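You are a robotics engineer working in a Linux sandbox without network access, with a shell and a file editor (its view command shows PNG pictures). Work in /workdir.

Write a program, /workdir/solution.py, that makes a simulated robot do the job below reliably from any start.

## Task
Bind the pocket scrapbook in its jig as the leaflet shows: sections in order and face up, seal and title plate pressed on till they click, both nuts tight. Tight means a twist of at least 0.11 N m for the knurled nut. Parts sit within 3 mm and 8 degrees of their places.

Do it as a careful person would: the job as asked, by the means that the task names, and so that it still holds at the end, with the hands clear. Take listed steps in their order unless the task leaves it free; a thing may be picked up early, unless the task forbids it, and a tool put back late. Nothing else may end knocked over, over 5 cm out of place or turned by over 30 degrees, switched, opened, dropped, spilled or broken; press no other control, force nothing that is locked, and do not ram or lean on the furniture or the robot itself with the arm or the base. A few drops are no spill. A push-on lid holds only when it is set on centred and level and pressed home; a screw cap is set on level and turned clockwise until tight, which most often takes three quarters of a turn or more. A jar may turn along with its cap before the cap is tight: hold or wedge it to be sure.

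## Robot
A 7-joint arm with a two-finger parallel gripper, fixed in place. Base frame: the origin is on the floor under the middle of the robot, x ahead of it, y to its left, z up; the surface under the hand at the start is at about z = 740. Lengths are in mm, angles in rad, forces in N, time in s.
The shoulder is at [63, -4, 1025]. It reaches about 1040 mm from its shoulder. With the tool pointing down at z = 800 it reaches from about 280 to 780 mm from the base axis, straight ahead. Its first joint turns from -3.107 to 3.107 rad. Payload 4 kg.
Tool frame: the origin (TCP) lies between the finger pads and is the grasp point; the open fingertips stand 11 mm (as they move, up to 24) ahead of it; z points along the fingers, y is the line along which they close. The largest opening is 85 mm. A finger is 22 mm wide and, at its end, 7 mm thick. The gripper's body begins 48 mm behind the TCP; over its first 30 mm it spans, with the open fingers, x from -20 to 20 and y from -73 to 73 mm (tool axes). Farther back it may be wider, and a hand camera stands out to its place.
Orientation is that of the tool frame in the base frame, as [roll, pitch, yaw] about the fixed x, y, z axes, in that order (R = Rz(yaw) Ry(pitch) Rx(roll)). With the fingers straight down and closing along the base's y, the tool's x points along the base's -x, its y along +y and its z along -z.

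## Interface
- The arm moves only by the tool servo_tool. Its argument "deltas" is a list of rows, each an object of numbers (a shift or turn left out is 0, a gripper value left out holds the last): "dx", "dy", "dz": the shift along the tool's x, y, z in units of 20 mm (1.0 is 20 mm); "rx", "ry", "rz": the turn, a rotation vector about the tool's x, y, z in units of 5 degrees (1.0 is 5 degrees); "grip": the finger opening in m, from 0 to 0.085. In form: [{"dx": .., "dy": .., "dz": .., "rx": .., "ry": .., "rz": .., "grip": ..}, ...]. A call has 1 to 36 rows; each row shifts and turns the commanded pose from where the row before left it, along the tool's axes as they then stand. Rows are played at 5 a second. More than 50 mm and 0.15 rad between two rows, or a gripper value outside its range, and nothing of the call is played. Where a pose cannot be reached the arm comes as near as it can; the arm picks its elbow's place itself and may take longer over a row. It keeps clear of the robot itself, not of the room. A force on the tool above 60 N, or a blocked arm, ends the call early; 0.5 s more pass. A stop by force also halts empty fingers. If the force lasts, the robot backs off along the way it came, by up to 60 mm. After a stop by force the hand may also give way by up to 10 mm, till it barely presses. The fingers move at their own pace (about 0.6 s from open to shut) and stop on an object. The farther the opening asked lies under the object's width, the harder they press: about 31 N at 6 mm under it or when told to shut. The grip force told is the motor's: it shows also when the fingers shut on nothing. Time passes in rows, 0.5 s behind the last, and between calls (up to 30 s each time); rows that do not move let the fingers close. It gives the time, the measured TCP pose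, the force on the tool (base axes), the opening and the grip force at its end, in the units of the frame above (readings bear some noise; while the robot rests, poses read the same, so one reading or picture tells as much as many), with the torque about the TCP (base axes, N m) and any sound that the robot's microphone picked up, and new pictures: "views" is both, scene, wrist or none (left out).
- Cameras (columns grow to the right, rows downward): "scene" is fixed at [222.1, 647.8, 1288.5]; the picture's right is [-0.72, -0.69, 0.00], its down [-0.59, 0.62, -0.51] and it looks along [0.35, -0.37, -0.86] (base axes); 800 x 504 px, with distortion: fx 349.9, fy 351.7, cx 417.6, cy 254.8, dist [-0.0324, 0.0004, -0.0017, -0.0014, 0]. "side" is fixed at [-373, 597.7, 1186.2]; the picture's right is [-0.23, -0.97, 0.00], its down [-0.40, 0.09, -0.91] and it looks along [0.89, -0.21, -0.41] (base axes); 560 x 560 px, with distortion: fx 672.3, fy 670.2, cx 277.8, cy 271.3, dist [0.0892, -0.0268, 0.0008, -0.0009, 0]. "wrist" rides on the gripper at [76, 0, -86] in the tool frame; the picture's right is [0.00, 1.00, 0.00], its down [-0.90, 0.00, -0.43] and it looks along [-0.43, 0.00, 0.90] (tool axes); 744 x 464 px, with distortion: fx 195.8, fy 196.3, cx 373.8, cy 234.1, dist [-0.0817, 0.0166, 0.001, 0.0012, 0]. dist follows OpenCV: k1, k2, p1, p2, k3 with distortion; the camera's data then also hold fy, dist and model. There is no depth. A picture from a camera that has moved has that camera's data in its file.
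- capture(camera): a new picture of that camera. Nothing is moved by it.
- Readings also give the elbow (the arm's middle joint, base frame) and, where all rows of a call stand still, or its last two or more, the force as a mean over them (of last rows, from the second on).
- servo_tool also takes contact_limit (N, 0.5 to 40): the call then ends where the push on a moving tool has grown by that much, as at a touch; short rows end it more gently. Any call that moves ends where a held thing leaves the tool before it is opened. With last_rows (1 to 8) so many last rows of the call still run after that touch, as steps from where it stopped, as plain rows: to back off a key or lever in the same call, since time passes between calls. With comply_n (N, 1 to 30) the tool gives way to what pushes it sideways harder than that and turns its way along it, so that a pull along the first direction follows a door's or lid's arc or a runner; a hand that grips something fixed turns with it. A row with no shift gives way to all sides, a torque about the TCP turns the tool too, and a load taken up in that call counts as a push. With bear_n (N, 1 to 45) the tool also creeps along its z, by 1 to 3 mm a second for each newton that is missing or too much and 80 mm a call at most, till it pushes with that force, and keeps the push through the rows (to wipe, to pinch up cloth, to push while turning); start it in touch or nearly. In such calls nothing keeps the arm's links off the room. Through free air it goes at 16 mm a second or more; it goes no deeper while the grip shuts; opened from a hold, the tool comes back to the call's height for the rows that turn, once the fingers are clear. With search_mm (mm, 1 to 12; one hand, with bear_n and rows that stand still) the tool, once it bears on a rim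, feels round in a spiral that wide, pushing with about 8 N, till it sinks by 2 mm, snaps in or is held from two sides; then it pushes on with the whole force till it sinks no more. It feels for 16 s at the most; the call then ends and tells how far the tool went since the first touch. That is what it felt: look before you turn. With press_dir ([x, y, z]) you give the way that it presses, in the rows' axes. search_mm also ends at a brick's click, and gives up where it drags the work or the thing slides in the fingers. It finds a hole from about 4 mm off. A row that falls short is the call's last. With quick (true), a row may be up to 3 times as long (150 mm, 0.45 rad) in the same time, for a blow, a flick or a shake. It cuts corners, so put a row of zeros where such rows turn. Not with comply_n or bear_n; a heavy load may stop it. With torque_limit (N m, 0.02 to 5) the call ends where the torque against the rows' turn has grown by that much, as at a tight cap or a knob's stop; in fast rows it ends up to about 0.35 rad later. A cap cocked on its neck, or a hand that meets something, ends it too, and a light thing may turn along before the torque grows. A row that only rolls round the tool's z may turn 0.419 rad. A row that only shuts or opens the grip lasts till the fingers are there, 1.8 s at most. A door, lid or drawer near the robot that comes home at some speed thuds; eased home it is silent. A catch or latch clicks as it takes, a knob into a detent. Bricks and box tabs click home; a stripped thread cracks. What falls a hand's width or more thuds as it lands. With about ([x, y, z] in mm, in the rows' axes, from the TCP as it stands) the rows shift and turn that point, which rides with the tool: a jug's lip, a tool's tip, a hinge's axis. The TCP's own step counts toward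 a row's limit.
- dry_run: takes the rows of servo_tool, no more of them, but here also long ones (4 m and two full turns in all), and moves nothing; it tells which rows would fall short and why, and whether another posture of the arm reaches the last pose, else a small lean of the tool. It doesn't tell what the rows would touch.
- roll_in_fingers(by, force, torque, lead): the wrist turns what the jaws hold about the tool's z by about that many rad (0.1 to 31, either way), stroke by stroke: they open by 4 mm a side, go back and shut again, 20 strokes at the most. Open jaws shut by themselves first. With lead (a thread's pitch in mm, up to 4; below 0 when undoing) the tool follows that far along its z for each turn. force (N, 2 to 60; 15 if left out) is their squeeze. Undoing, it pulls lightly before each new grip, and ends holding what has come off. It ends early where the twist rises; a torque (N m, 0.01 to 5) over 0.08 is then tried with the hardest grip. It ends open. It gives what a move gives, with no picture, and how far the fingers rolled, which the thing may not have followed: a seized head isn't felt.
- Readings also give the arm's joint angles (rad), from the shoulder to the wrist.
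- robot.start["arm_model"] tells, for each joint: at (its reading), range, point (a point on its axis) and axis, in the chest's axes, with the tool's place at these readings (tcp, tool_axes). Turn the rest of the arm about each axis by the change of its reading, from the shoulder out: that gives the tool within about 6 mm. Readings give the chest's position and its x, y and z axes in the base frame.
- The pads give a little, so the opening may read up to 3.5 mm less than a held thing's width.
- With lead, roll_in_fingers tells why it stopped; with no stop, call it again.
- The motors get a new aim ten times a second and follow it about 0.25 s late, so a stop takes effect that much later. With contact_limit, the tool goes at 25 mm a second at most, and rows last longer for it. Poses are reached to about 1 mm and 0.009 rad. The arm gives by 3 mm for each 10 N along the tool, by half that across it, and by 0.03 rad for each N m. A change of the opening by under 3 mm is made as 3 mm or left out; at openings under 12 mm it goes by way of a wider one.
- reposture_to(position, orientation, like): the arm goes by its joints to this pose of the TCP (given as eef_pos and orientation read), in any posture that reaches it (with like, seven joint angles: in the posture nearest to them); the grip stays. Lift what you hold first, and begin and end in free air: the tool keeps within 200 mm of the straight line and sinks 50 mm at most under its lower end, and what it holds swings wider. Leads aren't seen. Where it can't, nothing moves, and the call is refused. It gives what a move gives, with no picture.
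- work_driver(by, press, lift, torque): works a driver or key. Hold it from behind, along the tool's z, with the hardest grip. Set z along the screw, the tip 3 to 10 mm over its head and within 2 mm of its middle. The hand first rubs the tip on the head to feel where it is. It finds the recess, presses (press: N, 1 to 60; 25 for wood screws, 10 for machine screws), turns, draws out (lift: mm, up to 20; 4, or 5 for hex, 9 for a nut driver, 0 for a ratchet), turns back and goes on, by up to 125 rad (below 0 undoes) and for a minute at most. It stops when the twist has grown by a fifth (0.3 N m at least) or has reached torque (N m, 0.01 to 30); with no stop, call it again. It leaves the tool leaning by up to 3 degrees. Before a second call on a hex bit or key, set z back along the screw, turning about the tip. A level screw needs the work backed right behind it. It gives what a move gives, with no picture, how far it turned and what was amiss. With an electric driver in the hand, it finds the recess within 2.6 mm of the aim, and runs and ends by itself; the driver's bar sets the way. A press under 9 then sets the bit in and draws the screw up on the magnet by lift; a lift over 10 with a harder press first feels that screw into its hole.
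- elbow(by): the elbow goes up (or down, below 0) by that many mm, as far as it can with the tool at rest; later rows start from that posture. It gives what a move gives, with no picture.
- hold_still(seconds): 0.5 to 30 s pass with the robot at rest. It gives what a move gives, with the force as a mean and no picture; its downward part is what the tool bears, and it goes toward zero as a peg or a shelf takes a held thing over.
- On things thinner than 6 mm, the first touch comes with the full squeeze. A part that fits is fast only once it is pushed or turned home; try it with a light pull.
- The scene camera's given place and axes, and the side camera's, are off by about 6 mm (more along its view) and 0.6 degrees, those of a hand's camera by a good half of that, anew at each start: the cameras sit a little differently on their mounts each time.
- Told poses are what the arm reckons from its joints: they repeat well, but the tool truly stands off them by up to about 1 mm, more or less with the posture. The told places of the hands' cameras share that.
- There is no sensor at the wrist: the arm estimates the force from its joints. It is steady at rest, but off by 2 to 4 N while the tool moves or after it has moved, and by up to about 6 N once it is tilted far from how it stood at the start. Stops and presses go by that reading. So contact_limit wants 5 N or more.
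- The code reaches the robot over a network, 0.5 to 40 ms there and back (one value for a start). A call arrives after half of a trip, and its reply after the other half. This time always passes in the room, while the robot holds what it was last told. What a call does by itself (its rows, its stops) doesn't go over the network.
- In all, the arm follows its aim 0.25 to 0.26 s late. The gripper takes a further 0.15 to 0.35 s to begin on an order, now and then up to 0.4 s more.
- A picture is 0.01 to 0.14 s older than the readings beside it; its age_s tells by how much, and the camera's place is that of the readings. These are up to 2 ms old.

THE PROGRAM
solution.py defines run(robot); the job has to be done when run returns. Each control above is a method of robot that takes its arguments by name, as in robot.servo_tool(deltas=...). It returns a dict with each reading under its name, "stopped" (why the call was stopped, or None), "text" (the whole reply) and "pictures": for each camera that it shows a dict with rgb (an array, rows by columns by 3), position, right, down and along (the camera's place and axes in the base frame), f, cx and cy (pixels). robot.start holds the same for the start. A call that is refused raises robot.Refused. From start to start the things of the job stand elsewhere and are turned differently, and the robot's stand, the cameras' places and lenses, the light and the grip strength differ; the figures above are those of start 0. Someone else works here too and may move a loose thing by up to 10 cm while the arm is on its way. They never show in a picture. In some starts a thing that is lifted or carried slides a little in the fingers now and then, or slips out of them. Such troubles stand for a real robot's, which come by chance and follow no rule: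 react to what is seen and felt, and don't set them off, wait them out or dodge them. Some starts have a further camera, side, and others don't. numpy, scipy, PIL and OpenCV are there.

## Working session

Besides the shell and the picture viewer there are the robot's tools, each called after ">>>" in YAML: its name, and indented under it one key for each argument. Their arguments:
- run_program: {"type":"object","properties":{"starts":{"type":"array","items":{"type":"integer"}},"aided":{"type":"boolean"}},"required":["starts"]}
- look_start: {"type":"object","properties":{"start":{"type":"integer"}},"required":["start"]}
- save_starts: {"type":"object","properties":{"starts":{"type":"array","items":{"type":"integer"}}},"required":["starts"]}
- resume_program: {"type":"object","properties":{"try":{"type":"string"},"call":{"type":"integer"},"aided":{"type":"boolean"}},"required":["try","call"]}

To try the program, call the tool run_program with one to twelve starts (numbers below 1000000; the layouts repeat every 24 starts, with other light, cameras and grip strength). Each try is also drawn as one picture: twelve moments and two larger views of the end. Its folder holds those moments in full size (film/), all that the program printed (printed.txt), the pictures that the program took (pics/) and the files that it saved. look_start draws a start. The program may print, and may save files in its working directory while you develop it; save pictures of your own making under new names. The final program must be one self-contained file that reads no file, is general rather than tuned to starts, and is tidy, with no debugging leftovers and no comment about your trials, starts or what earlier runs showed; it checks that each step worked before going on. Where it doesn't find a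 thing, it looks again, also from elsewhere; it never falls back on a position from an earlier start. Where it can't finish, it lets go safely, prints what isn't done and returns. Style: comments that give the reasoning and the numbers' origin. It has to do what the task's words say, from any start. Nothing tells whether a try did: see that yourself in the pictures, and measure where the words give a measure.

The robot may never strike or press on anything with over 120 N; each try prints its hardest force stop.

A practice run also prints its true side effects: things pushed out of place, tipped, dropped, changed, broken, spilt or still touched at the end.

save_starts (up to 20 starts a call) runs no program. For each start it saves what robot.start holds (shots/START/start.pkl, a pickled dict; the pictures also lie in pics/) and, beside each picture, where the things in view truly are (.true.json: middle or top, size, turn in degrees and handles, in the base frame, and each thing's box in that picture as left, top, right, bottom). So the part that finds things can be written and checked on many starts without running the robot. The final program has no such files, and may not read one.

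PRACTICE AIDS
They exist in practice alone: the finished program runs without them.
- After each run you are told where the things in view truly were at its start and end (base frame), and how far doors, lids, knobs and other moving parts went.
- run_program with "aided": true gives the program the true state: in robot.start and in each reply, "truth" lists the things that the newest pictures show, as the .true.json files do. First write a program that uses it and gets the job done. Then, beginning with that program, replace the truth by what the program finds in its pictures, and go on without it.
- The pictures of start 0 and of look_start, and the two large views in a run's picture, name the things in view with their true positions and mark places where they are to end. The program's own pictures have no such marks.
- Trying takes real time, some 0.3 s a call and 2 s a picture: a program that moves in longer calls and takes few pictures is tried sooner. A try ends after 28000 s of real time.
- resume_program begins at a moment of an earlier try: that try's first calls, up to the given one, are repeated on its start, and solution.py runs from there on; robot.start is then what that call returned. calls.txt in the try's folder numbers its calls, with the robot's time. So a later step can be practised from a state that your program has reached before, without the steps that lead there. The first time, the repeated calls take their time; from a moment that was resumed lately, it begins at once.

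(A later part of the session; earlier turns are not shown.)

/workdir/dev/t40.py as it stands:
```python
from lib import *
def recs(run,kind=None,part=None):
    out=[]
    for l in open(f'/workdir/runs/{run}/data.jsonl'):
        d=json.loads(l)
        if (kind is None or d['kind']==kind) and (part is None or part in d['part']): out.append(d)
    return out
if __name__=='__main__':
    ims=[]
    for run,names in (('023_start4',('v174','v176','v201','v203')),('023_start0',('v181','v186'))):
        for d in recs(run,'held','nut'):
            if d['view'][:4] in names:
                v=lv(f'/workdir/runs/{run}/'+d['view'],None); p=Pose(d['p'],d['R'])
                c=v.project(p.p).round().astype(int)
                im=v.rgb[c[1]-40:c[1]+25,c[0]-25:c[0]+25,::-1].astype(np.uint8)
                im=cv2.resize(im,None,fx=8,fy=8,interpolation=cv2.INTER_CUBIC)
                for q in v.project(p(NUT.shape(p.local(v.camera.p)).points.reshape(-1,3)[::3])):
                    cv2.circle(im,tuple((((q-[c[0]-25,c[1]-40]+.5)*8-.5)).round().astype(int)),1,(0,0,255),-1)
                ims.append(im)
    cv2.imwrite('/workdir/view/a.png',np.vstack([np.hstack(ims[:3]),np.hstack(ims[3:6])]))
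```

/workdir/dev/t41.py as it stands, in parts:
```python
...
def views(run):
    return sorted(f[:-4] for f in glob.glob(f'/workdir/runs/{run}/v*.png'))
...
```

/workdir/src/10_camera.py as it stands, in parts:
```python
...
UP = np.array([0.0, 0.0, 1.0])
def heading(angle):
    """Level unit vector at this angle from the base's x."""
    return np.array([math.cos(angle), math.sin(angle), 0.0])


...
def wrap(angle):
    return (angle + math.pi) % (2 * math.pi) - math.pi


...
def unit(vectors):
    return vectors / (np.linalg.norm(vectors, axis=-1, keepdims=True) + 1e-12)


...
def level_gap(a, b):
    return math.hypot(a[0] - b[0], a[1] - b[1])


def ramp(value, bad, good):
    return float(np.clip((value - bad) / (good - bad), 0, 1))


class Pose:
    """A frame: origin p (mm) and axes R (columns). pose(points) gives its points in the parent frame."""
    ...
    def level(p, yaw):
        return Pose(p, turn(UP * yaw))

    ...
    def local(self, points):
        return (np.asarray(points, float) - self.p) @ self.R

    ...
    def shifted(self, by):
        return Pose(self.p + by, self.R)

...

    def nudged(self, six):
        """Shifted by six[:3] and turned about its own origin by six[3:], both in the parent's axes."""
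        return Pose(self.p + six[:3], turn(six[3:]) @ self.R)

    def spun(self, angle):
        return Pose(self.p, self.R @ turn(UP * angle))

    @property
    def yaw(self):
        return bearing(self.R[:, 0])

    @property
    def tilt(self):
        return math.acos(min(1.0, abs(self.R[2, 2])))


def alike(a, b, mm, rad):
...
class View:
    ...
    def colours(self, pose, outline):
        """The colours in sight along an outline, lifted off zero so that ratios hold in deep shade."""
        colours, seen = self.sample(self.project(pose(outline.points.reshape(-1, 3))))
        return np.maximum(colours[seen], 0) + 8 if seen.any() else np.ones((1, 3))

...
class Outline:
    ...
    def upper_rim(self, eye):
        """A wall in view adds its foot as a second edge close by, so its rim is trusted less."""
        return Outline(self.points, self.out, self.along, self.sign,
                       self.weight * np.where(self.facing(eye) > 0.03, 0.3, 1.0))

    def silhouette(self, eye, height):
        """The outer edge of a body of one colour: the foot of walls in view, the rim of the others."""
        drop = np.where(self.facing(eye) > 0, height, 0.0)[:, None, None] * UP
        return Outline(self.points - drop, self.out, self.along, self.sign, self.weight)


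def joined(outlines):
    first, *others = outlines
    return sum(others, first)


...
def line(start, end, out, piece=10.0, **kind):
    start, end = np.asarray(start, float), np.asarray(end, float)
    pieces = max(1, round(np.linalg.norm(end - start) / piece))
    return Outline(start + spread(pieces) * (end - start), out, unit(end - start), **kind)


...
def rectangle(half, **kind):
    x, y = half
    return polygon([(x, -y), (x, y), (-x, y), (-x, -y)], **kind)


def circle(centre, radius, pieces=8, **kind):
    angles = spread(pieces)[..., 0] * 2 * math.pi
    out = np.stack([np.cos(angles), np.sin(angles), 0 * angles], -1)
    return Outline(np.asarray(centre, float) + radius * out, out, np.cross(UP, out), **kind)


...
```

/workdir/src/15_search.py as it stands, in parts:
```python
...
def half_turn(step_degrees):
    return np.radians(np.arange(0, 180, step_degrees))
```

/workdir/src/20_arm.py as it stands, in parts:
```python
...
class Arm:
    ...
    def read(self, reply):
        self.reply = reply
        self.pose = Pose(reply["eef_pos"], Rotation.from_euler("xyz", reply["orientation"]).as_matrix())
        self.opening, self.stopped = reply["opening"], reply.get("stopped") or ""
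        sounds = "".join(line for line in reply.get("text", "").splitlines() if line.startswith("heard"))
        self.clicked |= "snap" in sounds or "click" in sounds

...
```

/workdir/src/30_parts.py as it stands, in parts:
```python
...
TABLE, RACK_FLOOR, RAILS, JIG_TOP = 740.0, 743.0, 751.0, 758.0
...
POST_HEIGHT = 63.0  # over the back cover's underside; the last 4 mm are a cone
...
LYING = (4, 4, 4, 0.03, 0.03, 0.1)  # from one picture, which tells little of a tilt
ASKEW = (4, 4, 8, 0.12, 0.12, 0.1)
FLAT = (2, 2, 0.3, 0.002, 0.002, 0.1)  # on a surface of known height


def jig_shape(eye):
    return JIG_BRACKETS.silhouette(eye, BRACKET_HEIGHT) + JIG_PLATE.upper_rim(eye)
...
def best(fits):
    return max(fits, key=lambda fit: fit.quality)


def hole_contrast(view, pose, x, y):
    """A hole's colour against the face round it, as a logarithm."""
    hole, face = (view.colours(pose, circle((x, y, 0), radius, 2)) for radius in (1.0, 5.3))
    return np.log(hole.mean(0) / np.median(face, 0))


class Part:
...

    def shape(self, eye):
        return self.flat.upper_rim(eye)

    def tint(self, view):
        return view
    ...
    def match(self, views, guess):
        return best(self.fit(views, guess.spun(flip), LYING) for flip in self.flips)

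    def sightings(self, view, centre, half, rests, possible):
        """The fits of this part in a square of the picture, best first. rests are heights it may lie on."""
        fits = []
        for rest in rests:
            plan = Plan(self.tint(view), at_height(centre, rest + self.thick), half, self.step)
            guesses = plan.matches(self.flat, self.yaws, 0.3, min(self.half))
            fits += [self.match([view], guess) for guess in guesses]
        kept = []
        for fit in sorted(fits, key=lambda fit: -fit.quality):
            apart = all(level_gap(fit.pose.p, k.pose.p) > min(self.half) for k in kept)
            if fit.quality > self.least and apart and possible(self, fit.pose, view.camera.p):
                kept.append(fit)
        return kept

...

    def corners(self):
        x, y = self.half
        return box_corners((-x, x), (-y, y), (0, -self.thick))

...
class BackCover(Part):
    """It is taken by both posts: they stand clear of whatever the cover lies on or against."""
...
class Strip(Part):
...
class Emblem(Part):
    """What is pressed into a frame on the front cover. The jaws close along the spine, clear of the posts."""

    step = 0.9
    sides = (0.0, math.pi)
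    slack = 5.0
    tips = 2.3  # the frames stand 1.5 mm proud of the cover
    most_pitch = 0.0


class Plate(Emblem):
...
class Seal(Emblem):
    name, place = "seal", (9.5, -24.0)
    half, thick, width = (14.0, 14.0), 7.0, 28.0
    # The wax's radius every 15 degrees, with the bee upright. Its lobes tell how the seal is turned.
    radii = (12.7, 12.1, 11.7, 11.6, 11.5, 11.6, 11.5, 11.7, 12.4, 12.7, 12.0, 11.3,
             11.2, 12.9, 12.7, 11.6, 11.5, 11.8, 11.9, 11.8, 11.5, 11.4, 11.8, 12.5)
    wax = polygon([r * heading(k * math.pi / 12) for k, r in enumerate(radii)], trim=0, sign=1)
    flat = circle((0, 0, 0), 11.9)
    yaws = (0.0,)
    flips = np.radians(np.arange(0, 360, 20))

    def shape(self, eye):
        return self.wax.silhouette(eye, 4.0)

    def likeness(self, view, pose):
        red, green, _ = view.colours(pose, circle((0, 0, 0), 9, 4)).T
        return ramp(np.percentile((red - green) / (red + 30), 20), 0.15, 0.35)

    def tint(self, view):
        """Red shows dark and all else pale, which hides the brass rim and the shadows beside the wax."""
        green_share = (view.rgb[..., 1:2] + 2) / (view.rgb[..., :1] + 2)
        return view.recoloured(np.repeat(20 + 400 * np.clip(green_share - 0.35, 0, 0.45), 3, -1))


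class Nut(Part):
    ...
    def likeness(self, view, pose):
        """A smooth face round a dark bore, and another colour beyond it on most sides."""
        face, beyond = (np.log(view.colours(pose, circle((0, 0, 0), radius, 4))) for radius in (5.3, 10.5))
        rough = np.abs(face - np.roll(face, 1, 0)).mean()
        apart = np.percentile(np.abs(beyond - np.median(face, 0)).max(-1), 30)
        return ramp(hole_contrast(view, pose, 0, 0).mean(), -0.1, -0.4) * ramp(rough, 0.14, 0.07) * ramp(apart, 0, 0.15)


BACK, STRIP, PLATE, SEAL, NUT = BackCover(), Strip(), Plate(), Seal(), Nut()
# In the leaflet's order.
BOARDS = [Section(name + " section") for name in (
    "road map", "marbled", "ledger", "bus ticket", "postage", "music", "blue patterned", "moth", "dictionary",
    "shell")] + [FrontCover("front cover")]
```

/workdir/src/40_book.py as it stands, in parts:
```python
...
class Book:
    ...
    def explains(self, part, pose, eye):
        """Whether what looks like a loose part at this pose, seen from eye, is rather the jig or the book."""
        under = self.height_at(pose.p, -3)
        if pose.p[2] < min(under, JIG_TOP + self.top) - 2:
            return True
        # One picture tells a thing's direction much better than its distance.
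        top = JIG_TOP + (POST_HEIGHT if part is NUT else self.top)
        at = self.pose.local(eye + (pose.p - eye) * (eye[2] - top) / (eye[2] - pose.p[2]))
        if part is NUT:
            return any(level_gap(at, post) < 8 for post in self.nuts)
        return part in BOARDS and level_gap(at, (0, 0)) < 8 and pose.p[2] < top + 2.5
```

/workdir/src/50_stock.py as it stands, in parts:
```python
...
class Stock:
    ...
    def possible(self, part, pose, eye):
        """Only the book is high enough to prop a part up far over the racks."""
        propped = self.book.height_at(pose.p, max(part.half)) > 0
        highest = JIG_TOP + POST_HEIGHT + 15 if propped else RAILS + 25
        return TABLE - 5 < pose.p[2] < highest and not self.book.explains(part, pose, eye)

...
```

```bash
cd /workdir; python - <<'E'
def sub(p,a,b,n=1):
    s=open(p).read(); assert s.count(a)>=1,(p,a); assert n==0 or s.count(a)==n,(p,a,s.count(a)); open(p,'w').write(s.replace(a,b))
p='src/10_camera.py'
sub(p,'''    def nudged(self, six):''','''    def along_sight(self, eye, z):
        """Slid along the line from eye to height z: one picture tells a direction much better than a distance."""
        return self.shifted((self.p - eye) * (z - self.p[2]) / (self.p[2] - eye[2]))

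    def nudged(self, six):''')
p='src/30_parts.py'
sub(p,'''FLAT = (2, 2, 0.3, 0.002, 0.002, 0.1)  # on a surface of known height
''','''FLAT = (2, 2, 0.3, 0.002, 0.002, 0.1)  # on a surface of known height
UNMOVED = (0.4, 0.4, 0.3, 0.003, 0.003, 0.005)
NEARBY = (3, 2, 1.5)  # pixels; a search so short doesn't stray onto the edges of things beneath
''')
sub(p,'''    def shape(self, eye):
        return self.flat.upper_rim(eye)

    def tint''','''    @property
    def small(self):
        """One picture tells neither the distance nor the tilt of a small part."""
        return max(self.half) < 20

    def shape(self, eye):
        return self.flat.upper_rim(eye)

    def tint''')
sub(p,'''        return best(self.fit(views, guess.spun(flip), LYING) for flip in self.flips)
''','''        return best(self.fit(views, guess.spun(flip), FLAT if self.small else LYING) for flip in self.flips)
''')
sub(p,'''        kept = []
        for fit in sorted(fits, key=lambda fit: -fit.quality):
            apart = all(level_gap(fit.pose.p, k.pose.p) > min(self.half) for k in kept)
            if fit.quality > self.least and apart and possible(self, fit.pose, view.camera.p):
''','''        kept, eye = [], view.camera.p
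        for fit in sorted(fits, key=lambda fit: -fit.quality):
            apart = all(level_gap(fit.pose.along_sight(eye, k.pose.p[2]).p, k.pose.p) > min(self.half) for k in kept)
            if fit.quality > self.least and apart and possible(self, fit.pose, eye):
''')
sub(p,'''    def corners(self):''','''    def locate(self, views, guess):
        """The full pose from two pictures. One that lies flat at a known height is held to that."""
        tilts = [0.12 if reach > 20 else 0.03 for reach in self.half[::-1]]  # a short side shows no tilt
        sigma, eye = (4, 4, 4, *tilts, 0.1), views[0].camera.p
        fit = best([self.fit(views, guess, sigma, (7, 5, 3, 2, 1.5))]
                   + [self.fit(views, guess.along_sight(eye, guess.p[2] + rise), sigma, NEARBY)
                      for rise in (range(-12, 13, 4) if self.small else (-3, 0, 3))])
        rest = min((TABLE, RACK_FLOOR, RAILS), key=lambda rest: abs(fit.pose.p[2] - self.thick - rest))
        if abs(fit.pose.p[2] - self.thick - rest) < 2 and fit.pose.tilt < (0.1 if self.small else 0.04):
            flat = fit.pose.along_sight(eye, rest + self.thick)
            fit = self.fit(views, Pose.level(flat.p, flat.yaw), FLAT, NEARBY)
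        return fit

    def corners(self):''')
sub(p,'''    slack = 5.0
    tips = 2.3  # the frames stand 1.5 mm proud of the cover
    most_pitch = 0.0
''','''    slack = 5.0
    tips = 0.5  # the fingers land on the frame, which stands 1.5 mm proud, when the emblem has just entered it
    most_pitch = 0.0
''')
sub(p,'''    flat = circle((0, 0, 0), 11.9)
    yaws = (0.0,)
    flips = np.radians(np.arange(0, 360, 20))

    def shape(self, eye):
        return self.wax.silhouette(eye, 4.0)
''','''    flat = circle((0, 0, 0), 11.9)
    yaws = (0.0,)

    def shape(self, eye):
        return self.wax.silhouette(eye, 4.0)

    def nearest(self, pose, other):
        """The lobes are too faint to be told apart; they only refine a turn that is known to 15 degrees."""
        return Pose(pose.p, other.R)
''')
sub(p,'''        return ramp(hole_contrast(view, pose, 0, 0).mean(), -0.1, -0.4) * ramp(rough, 0.14, 0.07) * ramp(apart, 0, 0.15)


BACK, STRIP, PLATE, SEAL, NUT = BackCover(), Strip(), Plate(), Seal(), Nut()''','''        return ramp(hole_contrast(view, pose, 0, 0).mean(), -0.1, -0.4) * ramp(rough, 0.14, 0.07) * ramp(apart, 0, 0.15)


class TippedNut(Part):
    """A nut that has fallen on its side; x runs along its bore."""

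    name = "tipped nut"
    half, thick, width = (5.25, 8.0), 15.4, 16.0
    flat = rectangle(half, piece=4, trim=1)
    step = 0.9
    yaws = half_turn(10)
    twins = spins = sides = (0.0, math.pi)
    tips = 2.0

    def shape(self, eye):
        middle, bore = -self.thick / 2 * UP, heading(0) * self.half[0]
        sight = unit((eye - middle) * (0, 1, 1))
        across = np.cross(heading(0), sight)
        outlines = [line(middle + 8 * out - 0.8 * bore, middle + 8 * out + 0.8 * bore, out, 4) for out in (across, -across)]
        for end in (bore, -bore):  # of the end that faces the eye, the lower half makes the outline
            rim = [middle + end + 8 * (math.cos(a) * across + math.sin(a) * sight * np.sign((end - eye) @ end))
                   for a in np.linspace(0.4, math.pi - 0.4, 4)]
            outlines += [line(a, b, unit(end)) for a, b in zip(rim, rim[1:])]
        return joined(outlines)

    def likeness(self, view, pose):
        """Brass has much less blue in it than the wood or the table round it."""
        side, beyond = (view.colours(pose, rectangle(half, z=z, trim=0)) for half, z in (((3, 5), -2), ((11, 13), -8)))
        blue, round_about = np.percentile(side[:, 2] / side[:, 0], 40), np.percentile(beyond[:, 2] / beyond[:, 0], 25)
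        return ramp(blue / round_about, 0.95, 0.7) * ramp(np.median(side[:, 1] / side[:, 0]), 0.4, 0.55)


BACK, STRIP, PLATE, SEAL, NUT, TIPPED_NUT = BackCover(), Strip(), Plate(), Seal(), Nut(), TippedNut()''')
p='src/40_book.py'
sub(p,'''        # One picture tells a thing's direction much better than its distance.
        top = JIG_TOP + (POST_HEIGHT if part is NUT else self.top)
        at = self.pose.local(eye + (pose.p - eye) * (eye[2] - top) / (eye[2] - pose.p[2]))
''','''        top = JIG_TOP + (POST_HEIGHT if part is NUT else self.top)
        at = self.pose.local(pose.along_sight(eye, top).p)
''')
E
cat > dev/t48.py <<'E'
from t41 import *
P={p.name:p for p in BOARDS+[BACK,STRIP,PLATE,SEAL,NUT]}
for s in (0,4,7,1,2,29):
    run=f'023_start{s}'; R=recs(run,'measure'); notes=recs(run,'note'); seen=0
    for a,b in zip(R[::2],R[1::2]):
        part=P[a['part']]; old=Pose(a['p'],a['R'])
        if part is NUT and seen>5: continue
        seen+=part is NUT
        V=[lv(f'/workdir/runs/{run}/'+d['view'],None) for d in (a,b)]
        t=time.time(); ss=part.sightings(V[0],old.p,60,[TABLE,RAILS] if part.small else [old.p[2]-part.thick],lambda *a:True)
        if not ss: print(s,a['view'][:4],part.name,'UNSEEN',round(a['q'],2)); continue
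        g=part.nearest(min(ss,key=lambda f:level_gap(f.pose.p,old.p)).pose,old); f=part.locate(V,g)
        d=old.local(f.pose.p)
        if part.small or np.abs(d).max()>.4 or f.quality<a['q']-.05: print(s,a['view'][:4],part.name[:7],'sight z',g.p[2].round(1),'q',round(float(ss[0].quality),2),'| z',f.pose.p[2].round(1),'q',round(float(f.quality),2),'old',round(a['q'],2),d,round(math.degrees(wrap(f.pose.yaw-old.yaw)),1),f'{time.time()-t:.1f}s')
E
cd dev; python t48.py
```

```text
0 v145 title p sight z 756.0 q 0.7 | z 756.0 q 0.75 old 0.75 [-0.02 -0.   -0.01] -0.0 0.4s
0 v154 seal sight z 758.1 q 0.76 | z 758.1 q 0.72 old 0.72 [ 0. -0. -0.] 0.4 0.1s
0 v174 nut sight z 750.5 q 0.62 | z 750.5 q 0.9 old 0.9 [0.   0.01 0.  ] 0.0 0.1s
0 v177 nut sight z 750.5 q 0.74 | z 753.6 q 0.82 old 0.8 [-0.02  0.04 -0.01] -0.0 0.1s
0 v182 nut sight z 750.5 q 0.78 | z 750.4 q 0.77 old 0.77 [0.02 0.   0.  ] 0.0 0.1s
0 v193 nut sight z 761.5 q 0.84 | z 753.5 q 0.78 old 0.77 [0.01 0.   0.  ] 0.0 0.1s
0 v203 nut sight z 750.5 q 0.84 | z 753.5 q 0.89 old 0.89 [ 0. -0. -0.] -0.0 0.1s
0 v206 nut sight z 750.5 q 0.9 | z 750.5 q 0.87 old 0.87 [0. 0. 0.] -0.0 0.1s
4 v069 postage sight z 755.5 q 0.8 | z 756.0 q 0.84 old 0.85 [ 0.16 -0.25  0.59] 0.1 0.2s
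4 v127 title p sight z 756.0 q 0.67 | z 756.0 q 0.75 old 0.75 [ 0. -0.  0.] -0.0 0.4s
4 v142 seal UNSEEN 0.61
4 v170 nut sight z 750.5 q 0.73 | z 750.6 q 0.75 old 0.74 [-0.02 -0.01 -0.01] -0.0 0.1s
4 v193 nut sight z 750.5 q 0.73 | z 750.5 q 0.71 old 0.74 [-0.02 -1.89  2.07] 0.0 0.1s
4 v197 nut sight z 750.5 q 0.74 | z 742.3 q 0.69 old 0.6 [ -1.79   0.59 -11.23] 0.0 0.1s
4 v213 nut sight z 750.5 q 0.84 | z 756.0 q 0.75 old 0.65 [ 3.79 -1.62 15.59] -0.0 0.1s
4 v215 nut sight z 750.5 q 0.76 | z 753.6 q 0.73 old 0.73 [ 0.   -0.02  0.  ] -0.0 0.1s
7 v146 title p sight z 745.0 q 0.62 | z 751.0 q 0.74 old 0.74 [-2.9  -0.04 -4.91] -0.0 0.4s
7 v169 seal sight z 758.0 q 0.63 | z 758.1 q 0.59 old 0.59 [-0.01  0.   -0.  ] -0.5 0.2s
7 v189 nut sight z 750.5 q 0.93 | z 753.4 q 0.82 old 0.83 [-0.01 -0.    0.01] -0.0 0.1s
7 v193 nut sight z 750.5 q 0.8 | z 753.6 q 0.73 old 0.72 [ 0.61  3.62 14.89] 0.0 0.1s
7 v195 nut sight z 750.5 q 0.58 | z 753.5 q 0.65 old 0.53 [-2.59  1.93 12.42] -0.0 0.1s
7 v324 nut UNSEEN 0.81
7 v339 nut sight z 750.5 q 0.52 | z 753.6 q 0.81 old 0.81 [ 0. -0. -0.] -0.0 0.1s
1 v123 title p sight z 756.0 q 0.68 | z 755.8 q 0.79 old 0.79 [0. 0. 0.] -0.0 0.4s
1 v125 title p sight z 745.0 q 0.72 | z 751.3 q 0.8 old 0.8 [ 0.24  0.01 -0.46] 0.0 0.4s
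1 v136 title p sight z 745.0 q 0.89 | z 748.1 q 0.83 old 0.83 [-0.  0. -0.] -0.0 0.4s
1 v175 seal sight z 758.0 q 0.51 | z 758.1 q 0.61 old 0.6 [ 0.02 -0.    0.02] -1.2 0.2s
1 v197 nut sight z 750.5 q 0.61 | z 750.5 q 0.86 old 0.86 [-0. -0.  0.] 0.0 0.1s
1 v208 nut sight z 750.5 q 0.65 | z 753.6 q 0.66 old 0.67 [-0.01  0.   -0.  ] -0.0 0.1s
2 v145 title p sight z 745.0 q 0.76 | z 756.1 q 0.81 old 0.81 [-0.01  0.   -0.  ] -0.0 0.4s
2 v192 title p sight z 756.0 q 0.81 | z 753.2 q 0.74 old 0.74 [ 0.11 -0.01  0.33] -0.0 0.4s
2 v210 title p sight z 756.0 q 0.61 | z 751.2 q 0.56 old 0.41 [ 0.04 -1.42 -0.5 ] -11.4 0.4s
2 v212 title p sight z 756.0 q 0.73 | z 751.2 q 0.61 old 0.47 [-0.55 -2.08  3.16] -11.0 0.4s
2 v220 title plate UNSEEN 0.44
2 v228 title p sight z 756.0 q 0.65 | z 756.1 q 0.55 old 0.56 [ 0.01  0.01 -0.01] 0.0 0.4s
2 v231 title p sight z 745.0 q 0.67 | z 734.3 q 0.68 old 0.6 [-2.89 -0.26 -8.14] 2.9 0.4s
2 v237 title p sight z 756.0 q 0.65 | z 751.6 q 0.66 old 0.67 [-0.06 -0.02  0.22] -0.0 0.4s
2 v240 title p sight z 745.0 q 0.83 | z 747.8 q 0.81 old 0.8 [-0.  0. -0.] 0.0 0.4s
2 v246 title p sight z 756.1 q 0.79 | z 747.8 q 0.7 old 0.8 [-1.82  0.2   8.74] -0.3 0.4s
2 v249 title p sight z 756.1 q 0.79 | z 744.9 q 0.75 old 0.75 [-0.01  0.   -0.01] 0.0 0.4s
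2 v251 title p sight z 756.1 q 0.72 | z 744.9 q 0.76 old 0.76 [-0.01 -0.    0.01] 0.0 0.4s
2 v257 title p sight z 756.0 q 0.61 | z 753.4 q 0.68 old 0.69 [-0.19 -0.01 -0.35] -0.1 0.4s
2 v260 title p sight z 756.1 q 0.76 | z 745.0 q 0.77 old 0.77 [-0.01  0.    0.  ] 0.0 0.4s
2 v267 title p sight z 745.0 q 0.61 | z 745.0 q 0.71 old 0.7 [-1.08 -0.31 -2.79] -0.3 0.4s
2 v269 title p sight z 745.0 q 0.76 | z 745.0 q 0.79 old 0.79 [-0.   -0.03 -0.  ] 0.3 0.4s
```

```bash
cd /workdir; wc -l src/*; cat src/00_head* src/10_camera*
```

```text
   12 src/00_head.py
  355 src/10_camera.py
   58 src/15_search.py
  143 src/20_arm.py
  323 src/30_parts.py
   71 src/40_book.py
  183 src/50_stock.py
  111 src/57_grasp.py
  546 src/60_job.py
 1802 total
"""Binds the pocket scrapbook."""
import copy
import functools
import itertools
import math

import cv2
import numpy as np
from scipy.optimize import linear_sum_assignment
from scipy.spatial.transform import Rotation


# ---------------------------------------------------------------- geometry

UP = np.array([0.0, 0.0, 1.0])


def heading(angle):
    """Level unit vector at this angle from the base's x."""
    return np.array([math.cos(angle), math.sin(angle), 0.0])


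def bearing(vector):
    return math.atan2(vector[1], vector[0])


def wrap(angle):
    return (angle + math.pi) % (2 * math.pi) - math.pi


def turn(rotation_vector):
    return cv2.Rodrigues(np.asarray(rotation_vector, float))[0]


def turn_vector(matrix):
    return Rotation.from_matrix(matrix).as_rotvec()


def unit(vectors):
    return vectors / (np.linalg.norm(vectors, axis=-1, keepdims=True) + 1e-12)


def at_height(point, z):
    return np.array([point[0], point[1], z], float)


def level_gap(a, b):
    return math.hypot(a[0] - b[0], a[1] - b[1])


def ramp(value, bad, good):
    return float(np.clip((value - bad) / (good - bad), 0, 1))


class Pose:
    """A frame: origin p (mm) and axes R (columns). pose(points) gives its points in the parent frame."""

    def __init__(self, p, R=np.eye(3)):
        self.p, self.R = np.array(p, float), np.array(R, float)

    @staticmethod
    def level(p, yaw):
        return Pose(p, turn(UP * yaw))

    def __call__(self, points):
        return np.asarray(points, float) @ self.R.T + self.p

    def __matmul__(self, other):
        return Pose(self(other.p), self.R @ other.R)

    def local(self, points):
        return (np.asarray(points, float) - self.p) @ self.R

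    def inverse(self):
        return Pose(-self.p @ self.R, self.R.T)

    def shifted(self, by):
        return Pose(self.p + by, self.R)

    def at_height(self, z):
        return Pose(at_height(self.p, z), self.R)

    def along_sight(self, eye, z):
        """Slid along the line from eye to height z: one picture tells a direction much better than a distance."""
        return self.shifted((self.p - eye) * (z - self.p[2]) / (self.p[2] - eye[2]))

    def nudged(self, six):
        """Shifted by six[:3] and turned about its own origin by six[3:], both in the parent's axes."""
        return Pose(self.p + six[:3], turn(six[3:]) @ self.R)

    def spun(self, angle):
        return Pose(self.p, self.R @ turn(UP * angle))

    @property
    def yaw(self):
        return bearing(self.R[:, 0])

    @property
    def tilt(self):
        return math.acos(min(1.0, abs(self.R[2, 2])))


def alike(a, b, mm, rad):
    return np.linalg.norm(a.p - b.p) < mm and np.linalg.norm(turn_vector(a.R.T @ b.R)) < rad


# ---------------------------------------------------------------- pictures

def fingertip(opening):
    """How far the fingertips stand ahead of the TCP; felt by touching the table at these openings."""
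    return float(np.interp(opening, [0, 16, 28, 40, 54, 66, 85], [24.0, 24.3, 23.9, 22.8, 20.6, 17.4, 11.0]))


def box_corners(xs, ys, zs):
    return np.array([(x, y, z) for x in xs for y in ys for z in zs], float)


def hand_hulls(opening):
    """Convex pieces that cover the gripper, in the tool frame: body, then pad, back and links of each finger."""
    tip, half = fingertip(opening), opening / 2
    hulls = [np.vstack([box_corners((-16, 16), (-35, 35), (-49,)), box_corners((-38, 38), (-45, 45), (-75, -100))])]
    for side in (-1, 1):
        def span(x, inner, outer, *zs):
            return box_corners((-x, x), (side * inner, side * outer), zs)

        knuckle = span(14, half + 6, half + 16, tip - 38)
        hulls += [span(11, half, half + 7.5, tip, tip - 38), np.vstack([span(8, half + 6, half + 10, tip - 8), knuckle]),
                  np.vstack([knuckle, span(19, half + 5, half + 22, tip - 50), span(20, 8, 64 + half / 4, -62, -90)])]
    return hulls


class View:
    """One picture and its camera. mount is the found error of the hand camera's told pose, in its own axes."""

    def __init__(self, picture, mount=np.zeros(6), tool=None, opening=0.0):
        self.rgb = np.asarray(picture["rgb"], np.float32)
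        u, _, vt = np.linalg.svd(np.array([picture["right"], picture["down"], picture["along"]], float).T)
        self.told = Pose(picture["position"], u @ vt)
        self.focal = np.array([picture["f"], picture.get("fy", picture["f"])], float)
        self.middle = np.array([picture["cx"], picture["cy"]], float)
        self.dist = np.array(picture.get("dist", np.zeros(5)), float)
        self.tool, self.opening = tool, opening
        self.remount(mount)
        self.clear = np.ones(self.rgb.shape[:2], np.uint8)
        if tool is not None:
            for hull in hand_hulls(opening):
                self.blank(tool(hull))

    def remount(self, mount):
        self.camera = self.told @ Pose(mount[:3], turn(mount[3:]))

    def recoloured(self, rgb):
        other = copy.copy(self)
        other.rgb = np.asarray(rgb, np.float32)
        return other

    def through_lens(self, rays):
        """The pixels for these slopes (right, down) of the line of sight."""
        x, y = rays[..., 0], rays[..., 1]
        r2 = np.minimum(x * x + y * y, 9.0)  # the lens polynomial means nothing far outside the picture
        k1, k2, p1, p2, k3 = self.dist
        gain = 1 + r2 * (k1 + r2 * (k2 + r2 * k3))
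        return self.middle + self.focal * np.stack([x * gain + 2 * p1 * x * y + p2 * (r2 + 2 * x * x),
                                                    y * gain + p1 * (r2 + 2 * y * y) + 2 * p2 * x * y], -1)

    def project(self, points):
        local = self.camera.local(points)
        depth = local[..., 2:]
        return np.where(depth > 1.0, self.through_lens(local[..., :2] / np.maximum(depth, 1.0)), -1e4)

    def blank(self, hull, margin=2):
        """Leaves out the part of the picture that a convex body covers."""
        local = self.camera.local(hull)
        ring = cv2.convexHull((local[:, :2] / np.maximum(local[:, 2:], 8.0)).astype(np.float32))
        # Points between the corners follow the bend that the wide lens gives a straight edge.
        rays = ring + (np.roll(ring, -1, 0) - ring) * np.linspace(0, 1, 20)[:, None]
        outline = [self.through_lens(rays.reshape(-1, 2)).round().astype(np.int32)]
        cv2.fillPoly(self.clear, outline, 0)
        cv2.polylines(self.clear, outline, True, 0, 2 * margin)

    def sample(self, pixels):
        """Colours at these pixels, and whether each lies in the picture and clear of the hand."""
        grid = pixels.reshape(pixels.shape[0], -1, 2).astype(np.float32)
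        colours = cv2.remap(self.rgb, grid, None, cv2.INTER_CUBIC, borderMode=cv2.BORDER_REPLICATE)
        seen = cv2.remap(self.clear, grid, None, cv2.INTER_NEAREST) > 0
        return colours.reshape(pixels.shape[:-1] + (3,)), seen.reshape(pixels.shape[:-1])

    def colours(self, pose, outline):
        """The colours in sight along an outline, lifted off zero so that ratios hold in deep shade."""
        colours, seen = self.sample(self.project(pose(outline.points.reshape(-1, 3))))
        return np.maximum(colours[seen], 0) + 8 if seen.any() else np.ones((1, 3))

    def plan(self, pose, half, step):
        """The picture redrawn on a plane: rows run along the pose's y, columns along its x."""
        xs, ys = (np.arange(-round(h / step), round(h / step) + 1) * step for h in half)
        points = pose(np.stack(np.broadcast_arrays(xs[None, :], ys[:, None], 0.0), -1))
        return self.sample(self.project(points)) + (points,)


# ---------------------------------------------------------------- fitting outlines to pictures

SAMPLES = 6  # per piece of an outline; their mean profile evens out grain and printed patterns


class Outline:
    """Short pieces of a thing's edges in its own frame.

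    points, out (away from the thing) and along are pieces x SAMPLES x 3. sign is +1 where the outside is the
    brighter side, -1 where it is the darker, 0 where that isn't known.
    """

    def __init__(self, points, out, along, sign=0, weight=1.0):
        self.points = np.asarray(points, float)
        self.out, self.along = (np.broadcast_to(v, self.points.shape) for v in (out, along))
        self.sign, self.weight = (np.broadcast_to(v, len(self.points)).astype(float) for v in (sign, weight))

    def __add__(self, other):
        return Outline(*(np.concatenate([getattr(self, name), getattr(other, name)])
                         for name in ("points", "out", "along", "sign", "weight")))

    def only(self, keep):
        return Outline(self.points[keep], self.out[keep], self.along[keep], self.sign[keep], self.weight[keep])

    def moved(self, by, trust=1.0):
        return Outline(self.points + by, self.out, self.along, self.sign, self.weight * trust)

    def facing(self, eye):
        """Tangent of the angle under which the wall below each piece is seen; below 0 the wall is hidden."""
        sight = eye - self.points.mean(1)
        return (sight * self.out.mean(1)).sum(1) / np.maximum(sight[:, 2], 1.0)

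    def upper_rim(self, eye):
        """A wall in view adds its foot as a second edge close by, so its rim is trusted less."""
        return Outline(self.points, self.out, self.along, self.sign,
                       self.weight * np.where(self.facing(eye) > 0.03, 0.3, 1.0))

    def silhouette(self, eye, height):
        """The outer edge of a body of one colour: the foot of walls in view, the rim of the others."""
        drop = np.where(self.facing(eye) > 0, height, 0.0)[:, None, None] * UP
        return Outline(self.points - drop, self.out, self.along, self.sign, self.weight)


def joined(outlines):
    first, *others = outlines
    return sum(others, first)


def spread(pieces):
    return ((np.arange(pieces * SAMPLES) + 0.5) / (pieces * SAMPLES)).reshape(pieces, SAMPLES, 1)


def line(start, end, out, piece=10.0, **kind):
    start, end = np.asarray(start, float), np.asarray(end, float)
    pieces = max(1, round(np.linalg.norm(end - start) / piece))
    return Outline(start + spread(pieces) * (end - start), out, unit(end - start), **kind)


def polygon(corners, z=0.0, trim=1.5, piece=10.0, **kind):
    """Sides of a polygon, each cut short by trim at its corners, which blur rounds off."""
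    corners = np.array([at_height(c, z) for c in corners])
    following = np.roll(corners, -1, 0)
    sense = np.sign(np.cross(corners, following)[:, 2].sum())
    return joined(line(a + unit(b - a) * trim, b - unit(b - a) * trim, sense * np.cross(unit(b - a), UP), piece, **kind)
                  for a, b in zip(corners, following))


def rectangle(half, **kind):
    x, y = half
    return polygon([(x, -y), (x, y), (-x, y), (-x, -y)], **kind)


def circle(centre, radius, pieces=8, **kind):
    angles = spread(pieces)[..., 0] * 2 * math.pi
    out = np.stack([np.cos(angles), np.sin(angles), 0 * angles], -1)
    return Outline(np.asarray(centre, float) + radius * out, out, np.cross(UP, out), **kind)


def rod(eye, foot, low, high, radius, **kind):
    """The two silhouette lines of an upright rod."""
    foot = np.asarray(foot, float)
    sight = at_height(eye - foot, 0.0)
    side = unit(np.cross(UP, sight))
    left, right = (line(foot + s * radius * side + low * UP, foot + s * radius * side + high * UP, s * side, **kind)
                   for s in (-1, 1))
    return left + right


class Edges:
    """Where a picture shows the pieces of an outline, looked for within reach pixels of a supposed pose."""

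    def __init__(self, view, outline, pose, reach):
        world = pose(outline.points)
        pixels = view.project(world)
        along = unit(view.project(world + 0.5 * outline.along @ pose.R.T) - pixels)
        normal = along[..., ::-1] * [1, -1]
        outward = view.project(world + 0.5 * outline.out @ pose.R.T) - pixels
        normal = normal * np.where((normal * outward).sum(-1, keepdims=True) < 0, -1, 1)
        steps = np.arange(-reach - 1.0, reach + 1.01, 0.25)
        colours, seen = view.sample(pixels[:, :, None] + normal[:, :, None] * steps[:, None])
        profile = colours.mean(1)
        # The step over 1.5 pixels, relative to the brightness there, so that shade and full light count alike.
        step = (profile[:, 6:] - profile[:, :-6]) / (profile.mean((1, 2)) + 40)[:, None, None]
        strength = np.sqrt((step ** 2).mean(-1))
        strength[step.mean(-1) * outline.sign[:, None] < 0] = 0
        offsets, inner = steps[4:-4], strength[:, 1:-1]
        peak = (inner >= strength[:, :-2]) & (inner > strength[:, 2:])
        best = (peak * inner * np.exp(-(offsets / reach) ** 2)).argmax(1)
        rows = np.arange(len(best))
        before, top, after = (strength[rows, best + k] for k in range(3))
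        offset = offsets[best] + 0.125 * (before - after) / np.minimum(before - 2 * top + after, -1e-6)
        visible = seen[:, :, len(steps) // 2 - 4:len(steps) // 2 + 5].all((1, 2)) & seen[rows, :, best + 4].all(1)
        found = visible & peak[rows, best] & (top > 0.025)
        self.view, self.outline, self.found, self.visible = view, outline, found, visible
        self.points, self.normal = outline.points[found], normal[found]
        self.target = (pixels * normal).sum(-1).mean(1)[found] + offset[found]
        self.weight = (outline.weight * np.minimum(top / 0.12, 1.0))[found]

    def errors(self, pose):
        return (self.view.project(pose(self.points)) * self.normal).sum(-1).mean(1) - self.target


EDGE_NOISE = 0.35  # pixels; the scatter of a piece about a good fit


class Fit:
    """The pose of a thing from its outline in one or more views.

    shape(eye) gives the outline as seen from eye (in the thing's frame). The guess holds the result with the
    spreads in sigma (mm, rad; its own axes). Where mount is given, the hand camera's mount is refined too.
    support is the share of the pieces in sight that lie on an edge; shown is the share in sight.
    """

    def __init__(self, views, shape, guess, sigma, reaches=(5, 3, 2, 1.5), mount=None):
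        sigma = np.array(sigma if mount is None else (*sigma, *MOUNT_SIGMA), float)
        state = np.zeros(6) if mount is None else np.r_[np.zeros(6), mount]

        def pose_at(values):
            if mount is not None:
                for view in views:
                    view.remount(values[6:])
            return guess @ Pose(values[:3], turn(values[3:6]))

        def errors_at(values):
            pose = pose_at(values)
            return np.concatenate([e.errors(pose) for e in edges])

        probe = np.tile([1e-2] * 3 + [1e-4] * 3, len(state) // 6)
        for reach in reaches:
            pose = pose_at(state)
            edges = [Edges(view, shape(pose.local(view.camera.p)), pose, reach) for view in views]
            weight = np.concatenate([e.weight for e in edges])
            errors = errors_at(state)
            slopes = np.stack([errors_at(state + d) - errors for d in np.diag(probe)], 1) / probe
            change = np.zeros(len(state))
            for width in np.geomspace(reach, max(reach / 4, 0.5), 6):  # stray edges lose their say step by step
                trust = weight / (1 + ((errors + slopes @ change) / width) ** 2) ** 2 / EDGE_NOISE ** 2
                normal = slopes.T @ (slopes * trust[:, None]) + np.diag(sigma ** -2)
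                change = -np.linalg.solve(normal, slopes.T @ (trust * errors) + state / sigma ** 2)
            state = state + change
        self.pose, self.mount, self.edges = pose_at(state), state[6:], edges
        in_sight = sum((e.outline.weight * e.visible).sum() for e in edges)
        self.support = (weight * np.exp(-(errors_at(state) / 0.9) ** 2)).sum() / max(in_sight, 1e-6)
        self.shown = in_sight / sum(e.outline.weight.sum() for e in edges)


# The hand camera is told to be off by about 3.5 mm (more along its view) and 0.35 degrees.
MOUNT_SIGMA = (5.0, 5.0, 10.0, 0.01, 0.01, 0.01)
```

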